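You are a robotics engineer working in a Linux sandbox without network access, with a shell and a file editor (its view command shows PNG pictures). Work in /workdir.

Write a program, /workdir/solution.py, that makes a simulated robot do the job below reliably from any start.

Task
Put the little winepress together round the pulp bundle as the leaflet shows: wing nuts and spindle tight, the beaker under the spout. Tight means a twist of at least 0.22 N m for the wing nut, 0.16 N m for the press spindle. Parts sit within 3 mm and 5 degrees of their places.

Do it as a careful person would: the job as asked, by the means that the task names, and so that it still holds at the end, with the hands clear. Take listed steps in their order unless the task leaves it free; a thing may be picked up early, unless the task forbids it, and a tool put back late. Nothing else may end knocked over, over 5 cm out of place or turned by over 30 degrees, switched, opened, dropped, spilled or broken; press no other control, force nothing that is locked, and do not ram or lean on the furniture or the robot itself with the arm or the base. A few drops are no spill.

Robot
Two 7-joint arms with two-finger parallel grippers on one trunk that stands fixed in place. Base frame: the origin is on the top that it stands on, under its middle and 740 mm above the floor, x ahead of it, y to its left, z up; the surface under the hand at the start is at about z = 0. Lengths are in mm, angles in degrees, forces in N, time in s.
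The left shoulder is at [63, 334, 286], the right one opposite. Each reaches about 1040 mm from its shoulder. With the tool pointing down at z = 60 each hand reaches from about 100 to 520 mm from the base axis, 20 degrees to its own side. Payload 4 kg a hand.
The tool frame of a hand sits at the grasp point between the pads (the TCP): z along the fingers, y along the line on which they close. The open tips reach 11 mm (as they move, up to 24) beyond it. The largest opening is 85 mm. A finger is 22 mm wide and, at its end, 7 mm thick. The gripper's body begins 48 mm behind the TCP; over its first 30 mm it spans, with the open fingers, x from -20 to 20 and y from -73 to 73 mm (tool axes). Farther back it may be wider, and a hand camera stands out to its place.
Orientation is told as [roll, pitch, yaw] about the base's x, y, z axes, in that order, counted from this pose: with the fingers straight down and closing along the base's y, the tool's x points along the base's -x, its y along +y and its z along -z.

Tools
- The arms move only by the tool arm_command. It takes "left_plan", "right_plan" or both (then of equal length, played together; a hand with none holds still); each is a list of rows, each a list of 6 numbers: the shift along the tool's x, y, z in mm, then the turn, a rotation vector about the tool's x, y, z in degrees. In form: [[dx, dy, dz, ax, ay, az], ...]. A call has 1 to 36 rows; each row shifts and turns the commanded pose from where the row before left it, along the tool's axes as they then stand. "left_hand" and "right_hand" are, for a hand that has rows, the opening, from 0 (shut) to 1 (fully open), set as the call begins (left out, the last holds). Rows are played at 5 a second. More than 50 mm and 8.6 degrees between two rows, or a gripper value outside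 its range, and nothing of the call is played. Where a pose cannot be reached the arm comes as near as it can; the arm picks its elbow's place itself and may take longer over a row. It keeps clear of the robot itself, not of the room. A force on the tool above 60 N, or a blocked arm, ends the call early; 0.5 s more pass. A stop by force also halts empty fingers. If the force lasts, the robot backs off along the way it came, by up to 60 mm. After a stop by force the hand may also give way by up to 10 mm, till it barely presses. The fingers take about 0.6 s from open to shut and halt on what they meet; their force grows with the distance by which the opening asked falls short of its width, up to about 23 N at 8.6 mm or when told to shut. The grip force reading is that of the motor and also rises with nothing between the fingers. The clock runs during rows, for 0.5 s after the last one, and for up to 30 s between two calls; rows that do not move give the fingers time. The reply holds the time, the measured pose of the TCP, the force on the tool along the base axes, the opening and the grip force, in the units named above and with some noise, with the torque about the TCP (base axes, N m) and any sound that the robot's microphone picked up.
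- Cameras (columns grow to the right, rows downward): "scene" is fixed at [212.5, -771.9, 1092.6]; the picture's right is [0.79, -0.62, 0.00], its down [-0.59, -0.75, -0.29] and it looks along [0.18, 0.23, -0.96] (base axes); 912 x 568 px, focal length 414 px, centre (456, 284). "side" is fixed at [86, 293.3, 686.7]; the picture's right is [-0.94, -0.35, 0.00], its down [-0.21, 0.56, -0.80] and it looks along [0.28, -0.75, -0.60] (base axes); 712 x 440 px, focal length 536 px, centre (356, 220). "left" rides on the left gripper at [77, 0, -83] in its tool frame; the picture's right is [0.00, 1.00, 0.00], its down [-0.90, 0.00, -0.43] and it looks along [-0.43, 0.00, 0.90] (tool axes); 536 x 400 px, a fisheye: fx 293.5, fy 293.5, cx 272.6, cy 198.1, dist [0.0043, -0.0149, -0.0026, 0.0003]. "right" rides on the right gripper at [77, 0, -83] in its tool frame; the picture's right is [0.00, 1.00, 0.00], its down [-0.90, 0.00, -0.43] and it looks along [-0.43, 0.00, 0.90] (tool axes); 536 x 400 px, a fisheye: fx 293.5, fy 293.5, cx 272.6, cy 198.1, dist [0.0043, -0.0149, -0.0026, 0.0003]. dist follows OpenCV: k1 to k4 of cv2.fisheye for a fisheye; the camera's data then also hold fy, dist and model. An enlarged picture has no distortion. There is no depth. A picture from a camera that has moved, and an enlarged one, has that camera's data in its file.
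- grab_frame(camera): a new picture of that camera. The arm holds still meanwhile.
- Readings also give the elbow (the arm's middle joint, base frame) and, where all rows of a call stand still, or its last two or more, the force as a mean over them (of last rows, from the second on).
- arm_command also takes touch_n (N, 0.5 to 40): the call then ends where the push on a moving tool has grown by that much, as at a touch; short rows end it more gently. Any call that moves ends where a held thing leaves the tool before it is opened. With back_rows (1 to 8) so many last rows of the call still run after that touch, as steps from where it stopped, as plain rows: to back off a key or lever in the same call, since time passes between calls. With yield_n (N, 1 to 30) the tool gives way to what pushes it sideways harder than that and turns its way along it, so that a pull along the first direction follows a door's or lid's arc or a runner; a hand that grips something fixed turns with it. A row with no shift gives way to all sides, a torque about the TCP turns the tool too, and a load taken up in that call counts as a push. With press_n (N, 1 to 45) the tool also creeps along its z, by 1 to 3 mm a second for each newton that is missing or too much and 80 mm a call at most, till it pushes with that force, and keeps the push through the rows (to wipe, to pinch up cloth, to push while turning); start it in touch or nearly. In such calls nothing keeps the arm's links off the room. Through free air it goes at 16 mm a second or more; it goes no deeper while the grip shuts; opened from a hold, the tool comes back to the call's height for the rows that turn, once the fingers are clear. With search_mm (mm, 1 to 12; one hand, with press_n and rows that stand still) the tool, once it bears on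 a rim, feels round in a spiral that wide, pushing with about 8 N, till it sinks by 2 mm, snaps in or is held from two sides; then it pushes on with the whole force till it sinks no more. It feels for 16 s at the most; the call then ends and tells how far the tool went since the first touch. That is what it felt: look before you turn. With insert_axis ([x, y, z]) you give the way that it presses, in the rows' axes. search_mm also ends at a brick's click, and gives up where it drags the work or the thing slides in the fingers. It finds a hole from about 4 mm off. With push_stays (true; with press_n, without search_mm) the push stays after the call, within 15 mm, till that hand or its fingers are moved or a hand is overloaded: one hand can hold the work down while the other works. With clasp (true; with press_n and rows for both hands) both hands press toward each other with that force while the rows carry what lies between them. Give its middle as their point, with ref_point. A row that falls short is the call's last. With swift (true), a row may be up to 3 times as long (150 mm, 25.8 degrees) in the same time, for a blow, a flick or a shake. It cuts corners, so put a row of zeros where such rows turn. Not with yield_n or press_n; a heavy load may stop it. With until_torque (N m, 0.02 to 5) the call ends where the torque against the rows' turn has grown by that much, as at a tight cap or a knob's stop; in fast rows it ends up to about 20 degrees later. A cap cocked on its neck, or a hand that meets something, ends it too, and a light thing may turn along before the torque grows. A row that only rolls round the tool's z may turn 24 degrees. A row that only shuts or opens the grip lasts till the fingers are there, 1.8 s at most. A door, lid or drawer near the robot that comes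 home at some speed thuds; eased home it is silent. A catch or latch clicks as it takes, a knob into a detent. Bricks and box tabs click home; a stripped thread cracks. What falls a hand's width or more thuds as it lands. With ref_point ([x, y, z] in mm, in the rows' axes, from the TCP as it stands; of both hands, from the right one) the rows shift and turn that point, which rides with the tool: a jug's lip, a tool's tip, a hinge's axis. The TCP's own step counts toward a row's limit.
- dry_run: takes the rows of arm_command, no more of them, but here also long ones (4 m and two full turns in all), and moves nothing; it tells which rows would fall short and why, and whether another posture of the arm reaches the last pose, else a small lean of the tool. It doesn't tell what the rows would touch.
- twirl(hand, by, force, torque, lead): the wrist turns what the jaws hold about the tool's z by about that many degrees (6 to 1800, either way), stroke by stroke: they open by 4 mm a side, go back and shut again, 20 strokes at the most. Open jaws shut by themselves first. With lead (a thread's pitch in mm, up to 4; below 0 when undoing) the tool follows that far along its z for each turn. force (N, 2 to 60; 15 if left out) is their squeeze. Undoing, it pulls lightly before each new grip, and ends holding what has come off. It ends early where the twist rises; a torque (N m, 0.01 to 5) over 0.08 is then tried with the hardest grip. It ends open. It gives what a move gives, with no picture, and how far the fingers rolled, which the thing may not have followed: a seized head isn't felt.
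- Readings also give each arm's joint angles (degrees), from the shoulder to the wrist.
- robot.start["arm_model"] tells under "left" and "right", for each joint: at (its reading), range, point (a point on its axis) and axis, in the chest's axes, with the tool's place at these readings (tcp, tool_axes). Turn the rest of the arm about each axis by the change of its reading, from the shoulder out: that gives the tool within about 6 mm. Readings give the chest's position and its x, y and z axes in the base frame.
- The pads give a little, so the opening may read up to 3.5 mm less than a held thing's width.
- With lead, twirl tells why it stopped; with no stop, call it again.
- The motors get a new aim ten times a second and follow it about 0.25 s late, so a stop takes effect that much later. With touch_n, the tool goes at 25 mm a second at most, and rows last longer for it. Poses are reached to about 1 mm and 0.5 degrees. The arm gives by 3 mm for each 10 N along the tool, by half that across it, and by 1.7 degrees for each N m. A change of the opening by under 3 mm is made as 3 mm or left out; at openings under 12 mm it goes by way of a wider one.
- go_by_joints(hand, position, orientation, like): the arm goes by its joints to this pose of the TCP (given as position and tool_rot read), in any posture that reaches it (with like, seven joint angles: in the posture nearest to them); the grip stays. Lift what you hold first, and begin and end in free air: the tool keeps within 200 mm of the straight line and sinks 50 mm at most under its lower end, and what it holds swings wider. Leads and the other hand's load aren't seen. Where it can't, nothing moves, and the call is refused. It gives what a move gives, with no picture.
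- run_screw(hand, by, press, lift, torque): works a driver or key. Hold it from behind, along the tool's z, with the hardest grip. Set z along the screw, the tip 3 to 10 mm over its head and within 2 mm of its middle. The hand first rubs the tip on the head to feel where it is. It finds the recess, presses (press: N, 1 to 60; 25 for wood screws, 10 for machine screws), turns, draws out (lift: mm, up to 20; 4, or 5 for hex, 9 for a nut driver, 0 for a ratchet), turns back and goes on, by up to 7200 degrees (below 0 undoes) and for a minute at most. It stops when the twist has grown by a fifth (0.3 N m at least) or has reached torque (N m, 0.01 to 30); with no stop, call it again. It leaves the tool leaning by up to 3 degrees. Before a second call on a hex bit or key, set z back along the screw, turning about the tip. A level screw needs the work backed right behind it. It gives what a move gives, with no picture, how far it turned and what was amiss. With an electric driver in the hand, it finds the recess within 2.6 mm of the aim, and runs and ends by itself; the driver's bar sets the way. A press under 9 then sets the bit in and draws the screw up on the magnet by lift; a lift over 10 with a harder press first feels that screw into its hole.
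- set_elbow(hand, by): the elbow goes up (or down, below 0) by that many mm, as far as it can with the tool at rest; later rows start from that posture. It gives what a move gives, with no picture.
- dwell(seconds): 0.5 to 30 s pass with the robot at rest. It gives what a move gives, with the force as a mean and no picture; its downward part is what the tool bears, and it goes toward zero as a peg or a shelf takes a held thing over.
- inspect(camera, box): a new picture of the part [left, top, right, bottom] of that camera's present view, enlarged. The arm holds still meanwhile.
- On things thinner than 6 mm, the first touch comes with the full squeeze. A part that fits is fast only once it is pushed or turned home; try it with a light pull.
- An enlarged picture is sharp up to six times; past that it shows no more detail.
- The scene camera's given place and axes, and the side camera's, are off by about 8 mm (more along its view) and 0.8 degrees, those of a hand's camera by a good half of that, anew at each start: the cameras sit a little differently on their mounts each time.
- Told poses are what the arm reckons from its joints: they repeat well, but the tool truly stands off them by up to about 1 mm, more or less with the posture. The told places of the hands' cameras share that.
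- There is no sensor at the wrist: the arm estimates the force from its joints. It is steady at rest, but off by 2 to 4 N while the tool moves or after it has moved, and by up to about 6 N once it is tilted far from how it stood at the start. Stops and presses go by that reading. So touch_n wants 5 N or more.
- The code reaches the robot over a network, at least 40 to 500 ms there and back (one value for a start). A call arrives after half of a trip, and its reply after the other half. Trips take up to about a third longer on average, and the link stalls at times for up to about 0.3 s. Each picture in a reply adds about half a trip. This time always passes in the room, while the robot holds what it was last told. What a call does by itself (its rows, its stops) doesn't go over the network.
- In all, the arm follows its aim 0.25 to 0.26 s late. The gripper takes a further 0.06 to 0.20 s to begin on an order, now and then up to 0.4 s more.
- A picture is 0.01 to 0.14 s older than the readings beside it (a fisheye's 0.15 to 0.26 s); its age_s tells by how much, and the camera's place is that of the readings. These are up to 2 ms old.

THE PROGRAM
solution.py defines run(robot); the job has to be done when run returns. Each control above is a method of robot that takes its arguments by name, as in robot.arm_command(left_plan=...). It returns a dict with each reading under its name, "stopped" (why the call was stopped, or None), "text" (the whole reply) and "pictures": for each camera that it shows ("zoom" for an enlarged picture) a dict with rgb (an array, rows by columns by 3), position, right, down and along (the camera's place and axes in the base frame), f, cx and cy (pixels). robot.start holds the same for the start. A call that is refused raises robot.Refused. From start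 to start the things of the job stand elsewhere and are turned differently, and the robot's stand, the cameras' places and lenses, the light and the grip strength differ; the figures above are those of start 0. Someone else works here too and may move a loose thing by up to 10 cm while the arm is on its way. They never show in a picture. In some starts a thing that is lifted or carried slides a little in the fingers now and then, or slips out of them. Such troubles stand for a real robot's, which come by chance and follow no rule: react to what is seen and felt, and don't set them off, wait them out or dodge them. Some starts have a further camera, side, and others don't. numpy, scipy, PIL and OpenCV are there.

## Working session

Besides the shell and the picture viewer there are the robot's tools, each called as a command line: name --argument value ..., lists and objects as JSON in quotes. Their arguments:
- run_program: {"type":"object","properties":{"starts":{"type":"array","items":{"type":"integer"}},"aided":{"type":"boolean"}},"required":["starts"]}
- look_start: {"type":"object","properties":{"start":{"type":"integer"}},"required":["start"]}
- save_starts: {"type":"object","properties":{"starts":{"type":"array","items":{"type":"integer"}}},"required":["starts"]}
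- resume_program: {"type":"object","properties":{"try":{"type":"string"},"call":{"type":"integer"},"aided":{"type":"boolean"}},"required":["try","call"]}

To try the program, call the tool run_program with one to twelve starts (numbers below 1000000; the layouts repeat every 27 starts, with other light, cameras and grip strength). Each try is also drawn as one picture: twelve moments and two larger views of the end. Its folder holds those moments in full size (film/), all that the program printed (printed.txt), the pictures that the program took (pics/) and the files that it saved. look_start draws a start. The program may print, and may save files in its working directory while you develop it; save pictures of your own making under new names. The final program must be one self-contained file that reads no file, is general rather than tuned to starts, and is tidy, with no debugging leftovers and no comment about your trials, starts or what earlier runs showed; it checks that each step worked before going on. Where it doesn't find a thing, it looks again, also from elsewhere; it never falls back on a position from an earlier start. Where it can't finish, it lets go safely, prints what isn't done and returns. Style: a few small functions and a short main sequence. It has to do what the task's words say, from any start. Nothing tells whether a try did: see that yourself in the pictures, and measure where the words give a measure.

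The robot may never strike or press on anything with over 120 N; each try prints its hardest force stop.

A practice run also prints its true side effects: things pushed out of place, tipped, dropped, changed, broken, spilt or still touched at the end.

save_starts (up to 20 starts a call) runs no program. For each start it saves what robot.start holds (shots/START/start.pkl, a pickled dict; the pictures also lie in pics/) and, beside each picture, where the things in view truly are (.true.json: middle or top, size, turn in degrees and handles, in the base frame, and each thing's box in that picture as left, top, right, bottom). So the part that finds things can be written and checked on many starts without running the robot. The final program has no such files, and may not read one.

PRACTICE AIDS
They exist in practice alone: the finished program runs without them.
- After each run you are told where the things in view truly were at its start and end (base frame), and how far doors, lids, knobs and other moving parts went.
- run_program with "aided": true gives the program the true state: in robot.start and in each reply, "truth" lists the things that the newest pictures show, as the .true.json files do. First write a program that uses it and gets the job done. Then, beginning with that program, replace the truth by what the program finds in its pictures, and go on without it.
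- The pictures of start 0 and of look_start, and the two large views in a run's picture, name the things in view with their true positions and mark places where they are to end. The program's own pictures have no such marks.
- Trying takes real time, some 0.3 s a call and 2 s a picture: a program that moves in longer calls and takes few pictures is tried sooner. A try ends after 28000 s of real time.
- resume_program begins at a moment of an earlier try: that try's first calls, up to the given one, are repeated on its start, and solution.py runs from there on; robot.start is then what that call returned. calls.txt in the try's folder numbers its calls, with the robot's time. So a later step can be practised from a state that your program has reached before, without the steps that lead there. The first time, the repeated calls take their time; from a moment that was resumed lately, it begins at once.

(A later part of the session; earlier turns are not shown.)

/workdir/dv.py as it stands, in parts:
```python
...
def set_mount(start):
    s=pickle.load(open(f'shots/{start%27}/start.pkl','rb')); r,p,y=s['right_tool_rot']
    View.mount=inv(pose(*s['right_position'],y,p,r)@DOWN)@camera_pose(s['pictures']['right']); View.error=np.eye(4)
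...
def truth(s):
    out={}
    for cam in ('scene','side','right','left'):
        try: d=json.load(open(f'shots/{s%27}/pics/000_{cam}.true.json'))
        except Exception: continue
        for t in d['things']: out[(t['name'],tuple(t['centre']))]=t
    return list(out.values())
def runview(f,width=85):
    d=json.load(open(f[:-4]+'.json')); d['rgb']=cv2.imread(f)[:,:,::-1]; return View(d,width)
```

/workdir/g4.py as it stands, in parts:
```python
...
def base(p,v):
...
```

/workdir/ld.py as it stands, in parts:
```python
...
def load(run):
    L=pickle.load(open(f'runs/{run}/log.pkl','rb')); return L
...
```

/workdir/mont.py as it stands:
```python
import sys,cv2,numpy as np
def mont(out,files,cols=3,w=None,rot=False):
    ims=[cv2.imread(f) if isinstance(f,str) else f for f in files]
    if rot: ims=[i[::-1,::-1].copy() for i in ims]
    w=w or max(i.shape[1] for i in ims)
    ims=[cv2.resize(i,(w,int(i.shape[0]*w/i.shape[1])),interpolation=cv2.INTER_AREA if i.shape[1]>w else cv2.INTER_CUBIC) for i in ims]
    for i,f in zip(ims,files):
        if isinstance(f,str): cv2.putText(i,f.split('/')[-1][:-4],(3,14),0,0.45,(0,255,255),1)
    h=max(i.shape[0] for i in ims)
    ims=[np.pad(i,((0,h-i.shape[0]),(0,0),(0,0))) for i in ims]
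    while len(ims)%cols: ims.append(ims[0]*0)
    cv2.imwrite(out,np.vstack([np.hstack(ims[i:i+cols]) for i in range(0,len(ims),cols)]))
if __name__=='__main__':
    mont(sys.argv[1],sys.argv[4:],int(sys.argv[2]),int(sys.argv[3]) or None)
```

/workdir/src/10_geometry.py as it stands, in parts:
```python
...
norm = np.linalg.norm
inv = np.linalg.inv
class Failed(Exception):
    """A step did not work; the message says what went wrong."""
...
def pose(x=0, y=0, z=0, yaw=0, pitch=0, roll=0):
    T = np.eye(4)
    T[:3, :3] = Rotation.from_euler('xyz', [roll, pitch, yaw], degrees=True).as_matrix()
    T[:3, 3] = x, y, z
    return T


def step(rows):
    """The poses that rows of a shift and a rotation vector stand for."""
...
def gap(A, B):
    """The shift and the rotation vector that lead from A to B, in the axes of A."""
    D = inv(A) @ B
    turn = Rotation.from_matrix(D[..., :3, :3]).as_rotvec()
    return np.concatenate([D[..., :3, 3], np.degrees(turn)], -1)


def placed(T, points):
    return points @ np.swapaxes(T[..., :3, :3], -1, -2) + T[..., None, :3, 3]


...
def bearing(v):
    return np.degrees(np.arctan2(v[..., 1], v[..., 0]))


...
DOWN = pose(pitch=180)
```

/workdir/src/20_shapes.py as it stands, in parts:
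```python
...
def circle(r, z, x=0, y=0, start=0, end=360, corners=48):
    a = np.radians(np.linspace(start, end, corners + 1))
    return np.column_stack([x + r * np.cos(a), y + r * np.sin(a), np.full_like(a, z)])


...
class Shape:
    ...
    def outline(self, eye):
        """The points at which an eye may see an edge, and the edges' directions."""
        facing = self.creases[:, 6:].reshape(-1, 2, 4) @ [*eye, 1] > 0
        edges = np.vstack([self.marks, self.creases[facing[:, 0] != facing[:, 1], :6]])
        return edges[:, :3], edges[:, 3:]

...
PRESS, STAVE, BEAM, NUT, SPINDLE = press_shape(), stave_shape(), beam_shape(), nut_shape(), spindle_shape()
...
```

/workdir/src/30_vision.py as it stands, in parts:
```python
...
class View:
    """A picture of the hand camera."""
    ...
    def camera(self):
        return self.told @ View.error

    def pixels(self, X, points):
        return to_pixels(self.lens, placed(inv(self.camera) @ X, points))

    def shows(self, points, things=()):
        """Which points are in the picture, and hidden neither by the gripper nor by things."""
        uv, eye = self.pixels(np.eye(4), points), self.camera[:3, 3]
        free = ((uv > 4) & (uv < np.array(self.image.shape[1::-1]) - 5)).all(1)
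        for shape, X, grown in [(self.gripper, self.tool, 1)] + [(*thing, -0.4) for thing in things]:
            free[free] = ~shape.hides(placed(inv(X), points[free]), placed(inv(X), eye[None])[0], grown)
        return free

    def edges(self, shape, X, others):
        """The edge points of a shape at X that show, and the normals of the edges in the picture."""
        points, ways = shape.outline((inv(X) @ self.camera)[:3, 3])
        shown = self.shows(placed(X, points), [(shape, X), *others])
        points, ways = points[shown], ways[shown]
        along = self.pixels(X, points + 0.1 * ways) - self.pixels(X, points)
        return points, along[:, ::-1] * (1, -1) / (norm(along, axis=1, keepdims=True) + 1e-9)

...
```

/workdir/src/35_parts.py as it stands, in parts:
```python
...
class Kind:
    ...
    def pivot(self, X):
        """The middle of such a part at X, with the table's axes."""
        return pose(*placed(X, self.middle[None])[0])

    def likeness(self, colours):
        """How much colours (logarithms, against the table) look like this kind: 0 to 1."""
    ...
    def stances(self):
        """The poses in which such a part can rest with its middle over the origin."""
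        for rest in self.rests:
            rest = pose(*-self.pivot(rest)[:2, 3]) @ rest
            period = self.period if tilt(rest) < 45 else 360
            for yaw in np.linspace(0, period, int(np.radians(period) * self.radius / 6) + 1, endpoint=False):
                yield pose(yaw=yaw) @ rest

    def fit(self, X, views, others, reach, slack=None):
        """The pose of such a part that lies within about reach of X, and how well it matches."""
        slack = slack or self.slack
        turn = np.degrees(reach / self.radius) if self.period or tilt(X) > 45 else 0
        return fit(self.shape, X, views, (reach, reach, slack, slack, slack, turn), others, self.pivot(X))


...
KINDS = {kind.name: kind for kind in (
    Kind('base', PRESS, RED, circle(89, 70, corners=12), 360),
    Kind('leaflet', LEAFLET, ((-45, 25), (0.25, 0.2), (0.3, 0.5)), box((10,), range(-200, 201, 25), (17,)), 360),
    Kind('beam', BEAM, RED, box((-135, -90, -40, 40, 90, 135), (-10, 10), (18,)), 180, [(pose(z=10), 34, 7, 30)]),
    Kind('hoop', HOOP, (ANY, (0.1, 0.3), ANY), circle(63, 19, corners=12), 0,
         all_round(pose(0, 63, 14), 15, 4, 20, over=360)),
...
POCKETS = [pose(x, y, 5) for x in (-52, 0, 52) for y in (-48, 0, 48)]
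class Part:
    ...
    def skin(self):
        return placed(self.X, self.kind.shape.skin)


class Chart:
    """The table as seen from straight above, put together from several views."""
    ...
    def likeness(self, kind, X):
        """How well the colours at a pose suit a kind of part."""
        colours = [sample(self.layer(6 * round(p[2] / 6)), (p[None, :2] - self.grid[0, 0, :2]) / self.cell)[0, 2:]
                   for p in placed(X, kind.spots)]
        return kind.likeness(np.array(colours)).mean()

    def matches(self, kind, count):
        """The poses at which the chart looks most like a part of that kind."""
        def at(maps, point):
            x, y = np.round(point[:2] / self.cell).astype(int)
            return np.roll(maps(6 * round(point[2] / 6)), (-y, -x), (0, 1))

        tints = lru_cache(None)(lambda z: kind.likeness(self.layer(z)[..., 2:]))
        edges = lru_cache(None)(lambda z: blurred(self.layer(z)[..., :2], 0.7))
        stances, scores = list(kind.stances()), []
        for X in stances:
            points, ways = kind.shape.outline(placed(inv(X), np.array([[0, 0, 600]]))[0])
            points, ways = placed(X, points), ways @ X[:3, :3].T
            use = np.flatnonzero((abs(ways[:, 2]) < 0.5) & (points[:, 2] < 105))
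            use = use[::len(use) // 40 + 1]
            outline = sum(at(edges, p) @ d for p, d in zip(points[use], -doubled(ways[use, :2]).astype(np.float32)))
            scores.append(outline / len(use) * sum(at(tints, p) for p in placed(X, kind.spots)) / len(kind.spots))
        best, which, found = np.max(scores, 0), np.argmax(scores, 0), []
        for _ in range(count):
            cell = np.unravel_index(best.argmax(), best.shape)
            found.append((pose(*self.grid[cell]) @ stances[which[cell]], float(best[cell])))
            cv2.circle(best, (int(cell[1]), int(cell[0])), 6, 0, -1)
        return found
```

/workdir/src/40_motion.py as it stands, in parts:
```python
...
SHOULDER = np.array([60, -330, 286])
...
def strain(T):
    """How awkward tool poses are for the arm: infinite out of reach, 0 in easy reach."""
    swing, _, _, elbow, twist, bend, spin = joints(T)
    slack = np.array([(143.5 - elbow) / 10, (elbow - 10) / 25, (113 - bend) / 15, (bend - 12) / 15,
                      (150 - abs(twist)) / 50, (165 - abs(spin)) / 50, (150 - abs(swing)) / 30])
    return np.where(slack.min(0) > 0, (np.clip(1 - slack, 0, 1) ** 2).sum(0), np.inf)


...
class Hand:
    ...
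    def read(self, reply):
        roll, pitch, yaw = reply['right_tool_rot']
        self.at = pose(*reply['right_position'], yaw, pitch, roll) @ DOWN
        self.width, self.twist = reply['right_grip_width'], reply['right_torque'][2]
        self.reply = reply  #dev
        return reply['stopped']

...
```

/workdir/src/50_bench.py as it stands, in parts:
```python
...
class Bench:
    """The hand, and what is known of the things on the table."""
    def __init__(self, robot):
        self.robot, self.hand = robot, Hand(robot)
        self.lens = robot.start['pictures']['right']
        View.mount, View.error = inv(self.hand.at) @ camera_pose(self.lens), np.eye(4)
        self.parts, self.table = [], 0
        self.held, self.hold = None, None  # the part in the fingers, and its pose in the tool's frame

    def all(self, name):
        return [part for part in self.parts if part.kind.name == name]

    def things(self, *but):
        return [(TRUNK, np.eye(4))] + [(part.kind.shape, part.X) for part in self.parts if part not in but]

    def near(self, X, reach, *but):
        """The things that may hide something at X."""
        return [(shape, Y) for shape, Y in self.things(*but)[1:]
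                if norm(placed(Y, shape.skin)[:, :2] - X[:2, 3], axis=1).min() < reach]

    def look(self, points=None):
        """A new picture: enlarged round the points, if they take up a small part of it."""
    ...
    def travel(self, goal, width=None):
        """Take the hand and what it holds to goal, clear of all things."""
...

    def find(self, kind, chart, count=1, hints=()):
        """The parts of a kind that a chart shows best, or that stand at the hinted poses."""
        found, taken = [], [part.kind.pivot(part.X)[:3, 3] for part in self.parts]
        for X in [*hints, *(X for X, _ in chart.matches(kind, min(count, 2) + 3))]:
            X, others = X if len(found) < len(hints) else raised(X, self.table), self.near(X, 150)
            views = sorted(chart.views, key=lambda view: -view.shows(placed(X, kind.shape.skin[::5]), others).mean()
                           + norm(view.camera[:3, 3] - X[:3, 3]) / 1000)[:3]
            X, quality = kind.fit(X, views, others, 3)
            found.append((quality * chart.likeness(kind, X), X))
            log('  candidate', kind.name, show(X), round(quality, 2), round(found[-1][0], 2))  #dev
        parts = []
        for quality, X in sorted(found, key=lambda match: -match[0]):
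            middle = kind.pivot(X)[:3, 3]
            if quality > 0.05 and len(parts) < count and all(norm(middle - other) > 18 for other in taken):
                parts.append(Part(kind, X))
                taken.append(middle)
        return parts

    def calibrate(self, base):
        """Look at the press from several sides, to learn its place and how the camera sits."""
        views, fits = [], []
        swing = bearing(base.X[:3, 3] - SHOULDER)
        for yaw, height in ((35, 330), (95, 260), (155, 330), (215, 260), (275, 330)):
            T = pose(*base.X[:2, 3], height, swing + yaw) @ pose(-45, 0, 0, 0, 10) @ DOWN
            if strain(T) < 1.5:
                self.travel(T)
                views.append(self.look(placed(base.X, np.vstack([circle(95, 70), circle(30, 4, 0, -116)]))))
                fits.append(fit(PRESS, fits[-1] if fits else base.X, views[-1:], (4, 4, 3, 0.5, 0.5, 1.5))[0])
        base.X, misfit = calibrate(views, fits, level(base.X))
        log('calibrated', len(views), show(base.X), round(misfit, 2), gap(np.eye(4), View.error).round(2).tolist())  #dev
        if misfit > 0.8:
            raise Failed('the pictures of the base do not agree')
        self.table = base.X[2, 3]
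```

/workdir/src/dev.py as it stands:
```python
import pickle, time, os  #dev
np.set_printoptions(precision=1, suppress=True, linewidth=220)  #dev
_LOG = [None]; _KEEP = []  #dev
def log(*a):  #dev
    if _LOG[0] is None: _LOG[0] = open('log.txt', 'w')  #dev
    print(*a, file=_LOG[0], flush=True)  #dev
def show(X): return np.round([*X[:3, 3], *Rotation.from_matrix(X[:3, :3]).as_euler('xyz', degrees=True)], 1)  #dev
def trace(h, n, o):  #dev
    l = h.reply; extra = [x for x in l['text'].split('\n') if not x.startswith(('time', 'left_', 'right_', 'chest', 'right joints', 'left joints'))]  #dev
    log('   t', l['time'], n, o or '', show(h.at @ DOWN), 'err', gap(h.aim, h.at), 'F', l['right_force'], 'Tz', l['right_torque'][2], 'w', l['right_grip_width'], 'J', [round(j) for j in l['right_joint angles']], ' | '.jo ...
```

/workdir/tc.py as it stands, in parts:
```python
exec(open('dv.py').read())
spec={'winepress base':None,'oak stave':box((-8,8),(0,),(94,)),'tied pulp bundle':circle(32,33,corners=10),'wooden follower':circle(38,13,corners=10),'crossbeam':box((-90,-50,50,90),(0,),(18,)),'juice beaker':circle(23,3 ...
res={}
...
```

View /workdir/my/m1.png

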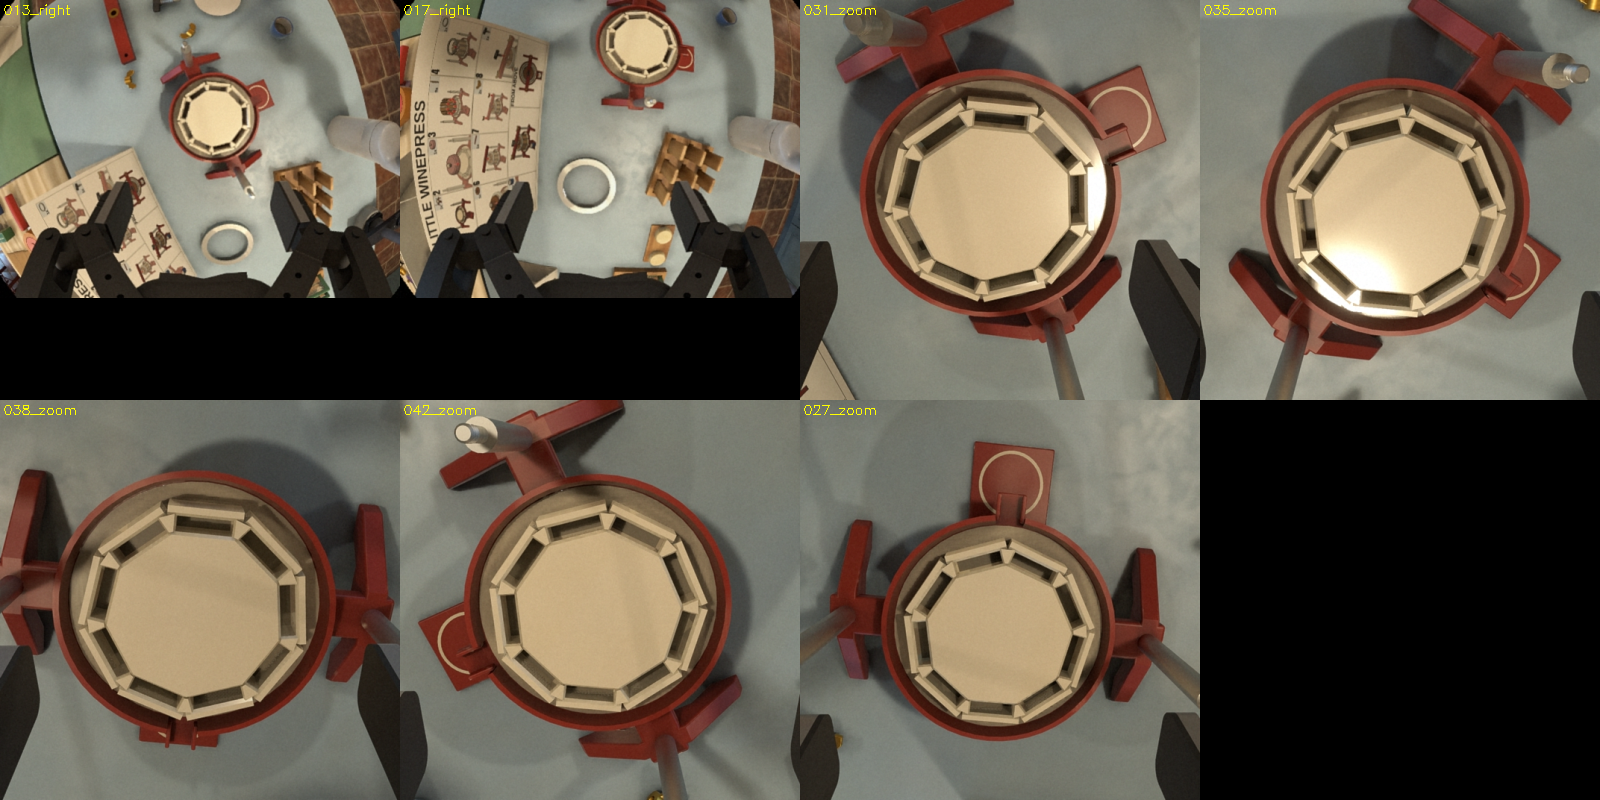

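```bash
cd /workdir; cat >> dv.py <<'E'
def dataset(s):
    d=sorted(glob.glob(f'runs/01[5-9]_start{s}'))[0]
    fs=sorted(glob.glob(d+'/pics/*_right.png')); j=json.load(open(fs[0][:-4]+'.json'))
    st=pickle.load(open(f'shots/{s%27}/start.pkl','rb'))
    set_mount(s)
    return [runview(f) for f in fs[1:]],[runview(f) for f in sorted(glob.glob(d+'/pics/*_zoom.png'))]
def true_base(s):
    t=[t for t in truth(s) if t['name']=='winepress base'][0]
    return pose(*t['centre'][:2],0,t['yaw'])@pose(0,27.5)
E
cat > tk.py <<'E'
exec(open('dv.py').read())
import sys
for s in map(int,sys.argv[1:]):
    wide,zs=dataset(s); B=true_base(s); rng=np.random.default_rng(s)
    print(s,show(B))
    for v in zs:
        r=[]
        for k in range(6):
            X,q=fit(PRESS,B@step(rng.normal(size=6)*[4,4,0,0,0,2]),[v],(6,6,5,.7,.7,2)); r.append((round(q,2),gap(B,X).round(1).tolist()))
        print('  ',[a for a,b in r],max(r)[1])
E
python3 tk.py 34 29 36
```

```text
34 [ 376.5 -485.6    0.     0.     0.   -87. ]
   [0.59, 0.59, 0.59, 0.59, 0.59, 0.59] [4.2, -0.5, -7.5, -0.2, -0.7, 0.5]
   [0.56, 0.56, 0.56, 0.56, 0.44, 0.56] [0.2, 3.5, -7.0, 0.6, -0.5, 0.3]
   [0.58, 0.57, 0.58, 0.58, 0.57, 0.57] [-4.4, 3.5, -6.8, 0.6, 0.3, 0.2]
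   [0.59, 0.59, 0.59, 0.59, 0.59, 0.59] [-4.9, -1.2, -7.0, 0.0, 0.8, 0.2]
   [0.58, 0.58, 0.58, 0.58, 0.58, 0.58] [-3.3, -5.8, -6.9, -0.7, 0.5, 0.3]
29 [ 392.4 -505.4    0.     0.     0.   -95. ]
   [0.6, 0.6, 0.59, 0.6, 0.6, 0.6] [3.3, 4.4, -1.3, 0.7, -0.1, 0.0]
   [0.57, 0.57, 0.57, 0.57, 0.57, 0.57] [0.0, 2.0, -2.3, 0.3, 0.3, -0.1]
   [0.58, 0.58, 0.58, 0.58, 0.58, 0.58] [-0.9, -0.8, -2.3, -0.4, 0.3, -0.2]
   [0.59, 0.59, 0.59, 0.59, 0.59, 0.59] [0.7, -2.1, -2.2, -0.7, -0.1, -0.1]
   [0.57, 0.57, 0.57, 0.57, 0.57, 0.57] [3.8, -1.8, -2.5, -0.4, -0.6, -0.2]
36 [ 371.4 -378.4    0.     0.     0.   -95. ]
   [0.66, 0.66, 0.66, 0.66, 0.66, 0.66] [2.8, -5.1, 6.5, -0.6, -0.1, 0.3]
   [0.64, 0.63, 0.64, 0.64, 0.62, 0.64] [4.2, 1.0, 6.4, 0.1, -0.3, 0.2]
   [0.66, 0.66, 0.66, 0.66, 0.66, 0.66] [2.7, 3.4, 5.9, 0.3, -0.5, -0.0]
   [0.67, 0.67, 0.67, 0.67, 0.67, 0.67] [-2.1, 2.6, 6.2, 0.6, 0.1, 0.1]
   [0.68, 0.68, 0.68, 0.68, 0.68, 0.68] [-4.5, -1.1, 6.3, 0.1, 0.4, -0.0]
```

```bash
cd /workdir; cat > tk.py <<'E'
exec(open('dv.py').read())
import sys
for s in map(int,sys.argv[1:]):
    wide,zs=dataset(s); B=true_base(s); rng=np.random.default_rng(s)
    fits=[fit(PRESS,B@step(rng.normal(size=6)*[4,4,0,0,0,2]),[v],(6,6,5,.7,.7,2))[0] for v in zs]
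    P,e=calibrate(zs,fits,B)
    print(s,gap(B,P),round(e,2),gap(np.eye(4),View.error).round(2).tolist())
    for v in zs:
        X,q=fit(PRESS,P,[v],(2,2,.05,.05,.05,.5)); X2,q2=fit(PRESS,P,[v],(2,2,2,.5,.5,.5)); print('    ',round(q,2),gap(P,X).round(2)[[0,1,5]].tolist(),round(q2,2),gap(P,X2).round(2).tolist())
E
python3 tk.py 34 29 36 33
```

```text
34 [-1.  -0.7 -0.  -0.1 -0.   0.3] 0.41 [-1.26, 0.09, -6.79, -0.23, 0.86, 0.16]
     0.58 [0.02, -0.39, 0.16] 0.58 [-0.19, -0.31, -0.52, -0.04, 0.22, 0.24]
     0.56 [-0.23, 0.19, -0.03] 0.56 [-0.28, 0.18, 0.06, -0.0, 0.09, -0.01]
     0.57 [-0.24, -0.14, -0.06] 0.58 [-0.17, -0.19, 0.31, -0.15, -0.0, -0.06]
     0.59 [0.44, 0.29, -0.11] 0.59 [0.42, 0.25, -0.01, -0.05, 0.02, -0.11]
     0.58 [-0.05, -0.14, -0.02] 0.58 [-0.04, -0.16, -0.09, -0.02, 0.02, -0.02]
29 [ 1.9  0.5 -0.  -0.  -0.1 -0.1] 0.64 [-0.04, 1.88, -2.63, 0.53, 0.22, 0.04]
     0.58 [0.53, 0.8, 0.11] 0.6 [0.44, 0.76, 0.76, 0.13, 0.15, 0.16]
     0.57 [-0.11, -0.41, 0.06] 0.57 [-0.18, -0.47, -0.19, -0.1, 0.01, 0.06]
     0.57 [0.38, -0.43, -0.05] 0.58 [0.43, -0.6, -0.31, -0.16, -0.12, -0.04]
     0.59 [-0.36, -0.02, 0.02] 0.59 [-0.31, -0.15, -0.16, -0.1, -0.04, 0.02]
     0.57 [-0.39, 0.13, -0.05] 0.57 [-0.29, 0.09, -0.48, 0.02, -0.01, -0.05]
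36 [ 0.3 -0.6  0.   0.   0.   0.2] 0.48 [2.65, -1.06, 7.36, -0.54, -0.34, -0.16]
     0.66 [-0.16, -0.31, 0.17] 0.66 [-0.03, -0.34, 0.03, -0.02, -0.13, 0.13]
     0.62 [-0.17, 0.81, -0.03] 0.64 [-0.3, 1.06, 0.05, 0.42, 0.17, 0.09]
     0.66 [0.07, -0.19, -0.14] 0.66 [-0.03, -0.28, -0.4, 0.02, 0.04, -0.13]
     0.67 [0.23, -0.05, -0.04] 0.67 [0.17, -0.17, -0.17, -0.11, 0.11, -0.06]
     0.67 [-0.12, -0.23, -0.12] 0.68 [0.01, -0.41, -0.1, -0.26, -0.13, -0.13]
33 [-1.  -1.5  0.  -0.   0.1 -0.1] 0.43 [-2.34, -4.21, 4.42, -0.1, 0.06, 0.06]
     0.61 [-0.28, -0.05, 0.23] 0.61 [-0.27, -0.24, 0.05, -0.21, -0.01, 0.23]
     0.57 [0.14, 0.4, -0.09] 0.57 [0.32, 0.43, 0.39, 0.09, -0.08, -0.09]
     0.61 [0.08, -0.24, 0.09] 0.61 [0.1, -0.16, 0.06, 0.1, -0.02, 0.08]
     0.6 [-0.05, 0.2, -0.11] 0.61 [-0.28, 0.27, 0.12, 0.04, 0.27, -0.11]
     0.59 [-0.23, -0.33, -0.14] 0.6 [-0.44, -0.44, 0.01, -0.17, 0.27, -0.13]
```

```bash
cd /workdir; python3 - <<'E'
s=open('src/50_bench.py').read()
a=s.index('    def find(self'); 
s=s[:a]+'''    def find(self, kind, chart, count=1):
        """Add the parts of a kind that a chart shows best, up to count of them."""
        guesses, found = chart.matches(kind, 5), []
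        if kind.name == 'stave':
            guesses += [rack.X @ pocket for rack in self.all('rack') for pocket in POCKETS]
        for X in guesses:
            others, points = self.near(X, 150), placed(X, kind.shape.skin[::5])
            views = sorted(chart.views, key=lambda view: norm(view.camera[:3, 3] - X[:3, 3]) / 500
                           - view.shows(points, others).mean())
            if kind.name == 'base':
                X, quality = fit(PRESS, X, views[:1], (6, 6, 5, 0.7, 0.7, 3))
            else:
                X, quality = kind.fit(X, views[:3], others, 3)
            found.append((quality * chart.likeness(kind, X), X))
            log('  candidate', kind.name, show(X), round(quality, 2), round(found[-1][0], 2))  #dev
        for quality, X in sorted(found, key=lambda match: -match[0]):
            if count and quality > 0.05 and all(norm(gap(part.kind.pivot(part.X), kind.pivot(X))) > 18 for part in self.parts):
                self.parts.append(Part(kind, X))
                self.parts[-1].q = quality  #dev
                count -= 1
            else: self.runner_up = getattr(self, 'runner_up', {}); self.runner_up.setdefault(kind.name, quality) if all(norm(gap(part.kind.pivot(part.X), kind.pivot(X))) > 30 for part in self.parts) else 0  #dev

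    def calibrate(self, base):
        """Look at the press from several sides, to learn its place and how the camera sits."""
        views, swing = [], bearing(base.X[:3, 3] - SHOULDER)
        for yaw, height in ((35, 330), (95, 190), (155, 330), (215, 190), (275, 330)):
            T = pose(*base.X[:2, 3], height, swing + yaw) @ pose(-30, 0, 0, 0, 10) @ DOWN
            if strain(T) < 1.5:
                self.travel(T)
                views.append(self.look(placed(base.X, np.vstack([circle(95, 70), circle(30, 4, 0, -116)]))))
        base.X = calibrate(views, base.X)
'''
open('src/50_bench.py','w').write(s)
s=open('src/30_vision.py').read()
a=s.index('def calibrate')
s=s[:a]+'''def calibrate(views, press):
    """Find how the camera truly sits from several views of the press; returns the press's pose."""
    press = pose(*press[:2, 3], 0, bearing(press[:3, 0]))
    fits = [(view, *fit(PRESS, press, [view], (6, 6, 5, 0.7, 0.7, 2))) for view in views]
    log('calibration fits', [round(q, 2) for _, _, q in fits])  #dev
    fits = [(view, X, view.edges(PRESS, X, ())[0]) for view, X, quality in fits if quality > 0.42]
    if len(fits) < 3:
        raise Failed('the pictures do not show the base clearly')
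    seen = [(view, points, view.pixels(X, points)) for view, X, points in fits]
    spread = np.array([5, 5, 5, 0.6, 0.6, 0.6, 10, 10, 0.3, 0.1, 0.1, 5])

    def misfit(d):
        View.error = step(d[:6])
        errors = [view.pixels(press @ step(d[6:]), points) - uv for view, points, uv in seen]
        return np.concatenate([error.ravel() / 8 for error in errors] + [d / spread])

    d = least_squares(misfit, np.zeros(12), loss='soft_l1').x
    log('calibrated', d.round(2).tolist(), round(abs(misfit(d)[:-12]).mean() * 8, 2))  #dev
    View.error = step(d[:6])
    return press @ step(d[6:])
'''
open('src/30_vision.py','w').write(s)
s=open('src/35_parts.py').read()
s=s.replace("found.append((pose(*self.grid[cell]) @ stances[which[cell]], float(best[cell])))","found.append(pose(*self.grid[cell]) @ stances[which[cell]])")
open('src/35_parts.py','w').write(s)
s=open('src/50_bench.py').read()
s=s.replace("self.parts, self.table = [], 0","self.parts = []")
open('src/50_bench.py','w').write(s)
E
cat > td.py <<'E'
exec(open('dv.py').read())
import sys
names=dict(base='winepress base',stave='oak stave',bundle='tied pulp bundle',hoop='steel hoop',follower='wooden follower',beam='crossbeam',beaker='juice beaker',nut='wing nut')
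def log(*a):
    if VERB: print(*a)
VERB='v' in sys.argv
for s in [int(a) for a in sys.argv[1:] if a!='v']:
    wide,zs=dataset(s); t=time.time()
    b=Bench.__new__(Bench); b.parts=[]
    b.find(KINDS['base'],Chart(wide,b.things())); b.parts[0].X=calibrate(zs,b.parts[0].X)
    b.find(KINDS['leaflet'],Chart(wide,b.things()))
    chart=Chart(wide,b.things())
    for k in list(KINDS.values())[2:]: b.find(k,chart,k.count)
    out=[]
    for k in KINDS.values():
        ps=b.all(k.name); ts=[t_ for t_ in truth(s) if t_['name']==names.get(k.name)]
        err=max([min([norm(k.pivot(p.X)[:2,3]-t_['centre'][:2]) for p in ps]+[999]) for t_ in ts]+[0])
        out.append(f"{k.name[:4]} {'' if len(ps)==k.count else 'N%d '%len(ps)}{min([p.q for p in ps]+[9]):.2f}/{b.runner_up.get(k.name,0):.2f}"+(f' E{err:.0f}' if err>4 else ''))
    print(s,round(time.time()-t),' | '.join(out),flush=True)
    pickle.dump([(p.kind.name,p.X) for p in b.parts],open(f'my/parts{s%27}.pkl','wb'))
    im=cv2.resize(np.clip(np.exp(chart.layer(12)[...,2:]+chart.table)-25,0,255).astype(np.uint8)[:,:,::-1],None,fx=1.5,fy=1.5)
    for p in b.parts:
        pts=placed(p.X,p.kind.shape.outline(placed(inv(p.X),np.array([[*p.X[:2,3],9000]]))[0])[0])
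        for u in (pts[:,:2]-chart.grid[0,0,:2])/2: cv2.circle(im,(int(u[0]),int(u[1])),0,(0,255,0),-1)
    cv2.putText(im,str(s),(3,18),0,0.6,(0,255,255),2); cv2.imwrite(f'my/chart{s%27}.png',im)
E
(OMP_NUM_THREADS=1 python3 td.py 27 28 29 30 31 32 > my/a.txt 2>&1 &  OMP_NUM_THREADS=1 python3 td.py 33 34 35 36 37 38 > my/b.txt 2>&1; wait); cat my/a.txt my/b.txt
```

```text
27 31 base 0.39/0.28 | leaf 0.35/0.19 | beam 0.51/0.27 | hoop 0.59/0.24 | foll 0.41/0.10 | bund 0.38/0.08 | sauc 0.25/0.14 | rack 0.39/0.25 | stav 0.26/0.26 E49 | bloc 0.56/0.21 | beak 0.13/0.04 | spin 0.26/0.20 | nut 0.22/0.05
28 38 base 0.40/0.30 | leaf 0.31/0.14 | beam 0.56/0.32 | hoop 0.55/0.19 | foll 0.46/0.03 | bund 0.33/0.00 | sauc 0.11/0.07 | rack 0.37/0.21 | stav 0.28/0.27 E50 | bloc 0.56/0.19 | beak 0.09/0.03 | spin 0.28/0.28 | nut 0.25/0.03
29 40 base 0.37/0.25 | leaf 0.28/0.14 | beam 0.54/0.24 | hoop 0.48/0.17 | foll 0.44/0.08 | bund 0.30/0.07 | sauc 0.09/0.08 | rack 0.33/0.21 | stav 0.30/0.27 E31 | bloc 0.52/0.23 | beak 0.10/0.07 | spin 0.33/0.21 | nut 0.27/0.03
30 38 base 0.33/0.23 | leaf 0.33/0.15 | beam 0.54/0.27 | hoop 0.54/0.00 | foll 0.49/0.09 | bund 0.28/0.05 | sauc 0.15/0.10 | rack 0.34/0.15 | stav 0.28/0.28 E35 | bloc 0.45/0.24 | beak 0.14/0.03 | spin 0.24/0.22 | nut 0.20/0.08
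31 37 base 0.37/0.24 | leaf 0.37/0.21 | beam 0.56/0.27 | hoop 0.58/0.00 | foll 0.35/0.06 | bund 0.42/0.14 | sauc 0.33/0.00 | rack 0.35/0.26 | stav 0.29/0.29 E48 | bloc 0.54/0.21 | beak 0.10/0.04 | spin 0.24/0.20 | nut 0.25/0.06
32 33 base 0.32/0.22 | leaf 0.31/0.17 | beam 0.54/0.27 | hoop 0.57/0.20 | foll 0.43/0.09 | bund 0.34/0.00 | sauc 0.26/0.12 | rack 0.38/0.26 | stav 0.30/0.29 E24 | bloc 0.56/0.21 | beak 0.13/0.03 | spin 0.23/0.09 | nut 0.23/0.07
33 32 base 0.36/0.25 | leaf 0.32/0.16 | beam 0.52/0.23 | hoop 0.57/0.00 | foll 0.40/0.07 | bund 0.35/0.00 | sauc 0.33/0.17 | rack 0.36/0.26 | stav 0.32/0.30 E35 | bloc 0.54/0.20 | beak 0.18/0.04 | spin 0.30/0.26 | nut 0.24/0.04
34 33 base 0.32/0.25 | leaf 0.32/0.17 | beam 0.55/0.26 | hoop 0.54/0.20 | foll 0.41/0.09 | bund 0.35/0.00 | sauc 0.32/0.10 | rack 0.35/0.21 | stav 0.25/0.23 E47 | bloc 0.54/0.20 | beak 0.11/0.02 | spin 0.25/0.06 | nut 0.29/0.05
35 42 base 0.39/0.28 | leaf 0.29/0.18 | beam 0.60/0.30 | hoop 0.56/0.23 | foll 0.45/0.00 | bund 0.41/0.00 | sauc 0.16/0.11 | rack 0.34/0.11 | stav 0.27/0.27 E46 | bloc 0.45/0.19 | beak 0.17/0.03 | spin 0.28/0.23 | nut 0.27/0.04
36 35 base 0.31/0.21 | leaf 0.38/0.15 | beam 0.60/0.28 | hoop 0.60/0.24 | foll 0.50/0.09 | bund 0.39/0.12 | sauc 0.32/0.10 | rack 0.36/0.29 | stav 0.30/0.29 E33 | bloc 0.55/0.24 | beak 0.13/0.04 | spin 0.27/0.23 | nut 0.25/0.05
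37 35 base 0.34/0.22 | leaf 0.30/0.12 | beam 0.52/0.25 | hoop 0.52/0.00 | foll 0.45/0.05 | bund 0.29/0.09 | sauc 0.19/0.07 | rack 0.32/0.21 | stav 0.33/0.27 E34 | bloc 0.49/0.21 | beak 0.09/0.03 | spin 0.26/0.08 | nut 0.21/0.04
38 37 base 0.32/0.19 | leaf 0.33/0.16 | beam 0.58/0.27 | hoop 0.55/0.00 | foll 0.35/0.06 | bund 0.30/0.08 | sauc 0.10/0.07 | rack 0.35/0.22 | stav 0.30/0.28 E48 | bloc 0.52/0.22 | beak 0.18/0.04 | spin 0.29/0.08 | nut 0.27/0.05
```

```bash
cd /workdir; python3 - <<'E'
import cv2,numpy as np
ims=[cv2.imread(f'my/chart{s}.png')[:640] for s in range(8)]
cv2.imwrite('my/m1.png',np.vstack([np.hstack(ims[:4]),np.hstack(ims[4:])]))
E
python3 td.py 28 v | grep -E "stave|spindle|beaker|rack" | cut -c1-100
```

```text
  candidate rack [ 260.7 -229.3    0.3    0.     0.2   73.5] 0.4 0.37
  candidate rack [277.  170.    0.1  -0.2   0.   -0.1] 0.45 0.21
  candidate rack [ 278.4 -234.9   -0.1   -0.     0.1   72.7] 0.22 0.16
  candidate rack [ 257.5 -240.     0.4   -0.1   -0.1   73.5] 0.22 0.2
  candidate rack [ 252.1 -211.4    0.1    0.1    0.   163.5] 0.23 0.17
  candidate stave [ 310.6 -231.6    5.4   90.    -0.2  -16.6] 0.63 0.59
  candidate stave [ 330.1 -168.     5.3   90.    -0.2  -16.8] 0.61 0.57
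  candidate stave [ 315.2 -216.4    5.7   90.    -0.3  -16.6] 0.65 0.61
  candidate stave [ 324.2 -186.6    5.7   90.1   -0.3  -16.7] 0.65 0.61
  candidate stave [287.7 121.7   3.7  89.6   0.1 -90.1] 0.25 0.18
  candidate stave [ 292.  -292.4    4.8   -0.7   -0.8   75.8] 0.33 0.28
  candidate stave [ 247.9 -280.5    5.7   -1.7    0.1   70.7] 0.36 0.34
  candidate stave [ 199.7 -266.9    5.    -0.3    0.5   72.3] 0.41 0.38
  candidate stave [ 304.4 -243.4    5.1    0.6   -0.1   70.8] 0.27 0.24
  candidate stave [ 258.8 -230.6    5.2    0.5    0.5   75.5] 0.31 0.3
  candidate stave [ 215.5 -216.4    4.9   -1.    -0.1   69.8] 0.33 0.31
  candidate stave [ 319.9 -193.     5.     0.5   -0.    73.6] 0.27 0.22
  candidate stave [ 276.9 -181.7    5.3   -1.6    0.8   74. ] 0.37 0.33
  candidate stave [ 226.1 -167.     3.8    1.1    0.8   72.7] 0.3 0.27
  candidate beaker [ 132.  -447.4    0.1   -0.1    0.3   -0. ] 0.36 0.09
  candidate beaker [ 371.6 -612.3   -0.1   -0.    -0.     0. ] 0.19 0.03
  candidate beaker [ 369.4 -857.1   -0.     0.     0.1    0. ] 0.1 0.02
  candidate beaker [ 659.4 -563.5    0.1    0.1   -0.    -0. ] 0.04 0.01
  candidate beaker [ 637.8 -693.1    0.    -0.1   -0.1    0. ] 0.25 0.04
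  candidate spindle [ 253.1 -758.6    2.7   86.8    0.3  -67.8] 0.33 0.28
  candidate spindle [ 542.2 -994.1   10.3    3.1    2.8  127.1] 0.31 0.28
  candidate spindle [ 555.1 -998.     5.5   -3.9   -0.9  128.4] 0.29 0.26
  candidate spindle [ 531.3 -976.4   10.1    1.1    0.1  127.2] 0.2 0.18
  candidate spindle [  694.2 -1000.      2.3     4.9    -2.7    91. ] 0.09 0.08
28 37 base 0.40/0.30 | leaf 0.31/0.14 | beam 0.56/0.32 | hoop 0.55/0.19 | foll 0.46/0.03 | bund 0.33
```

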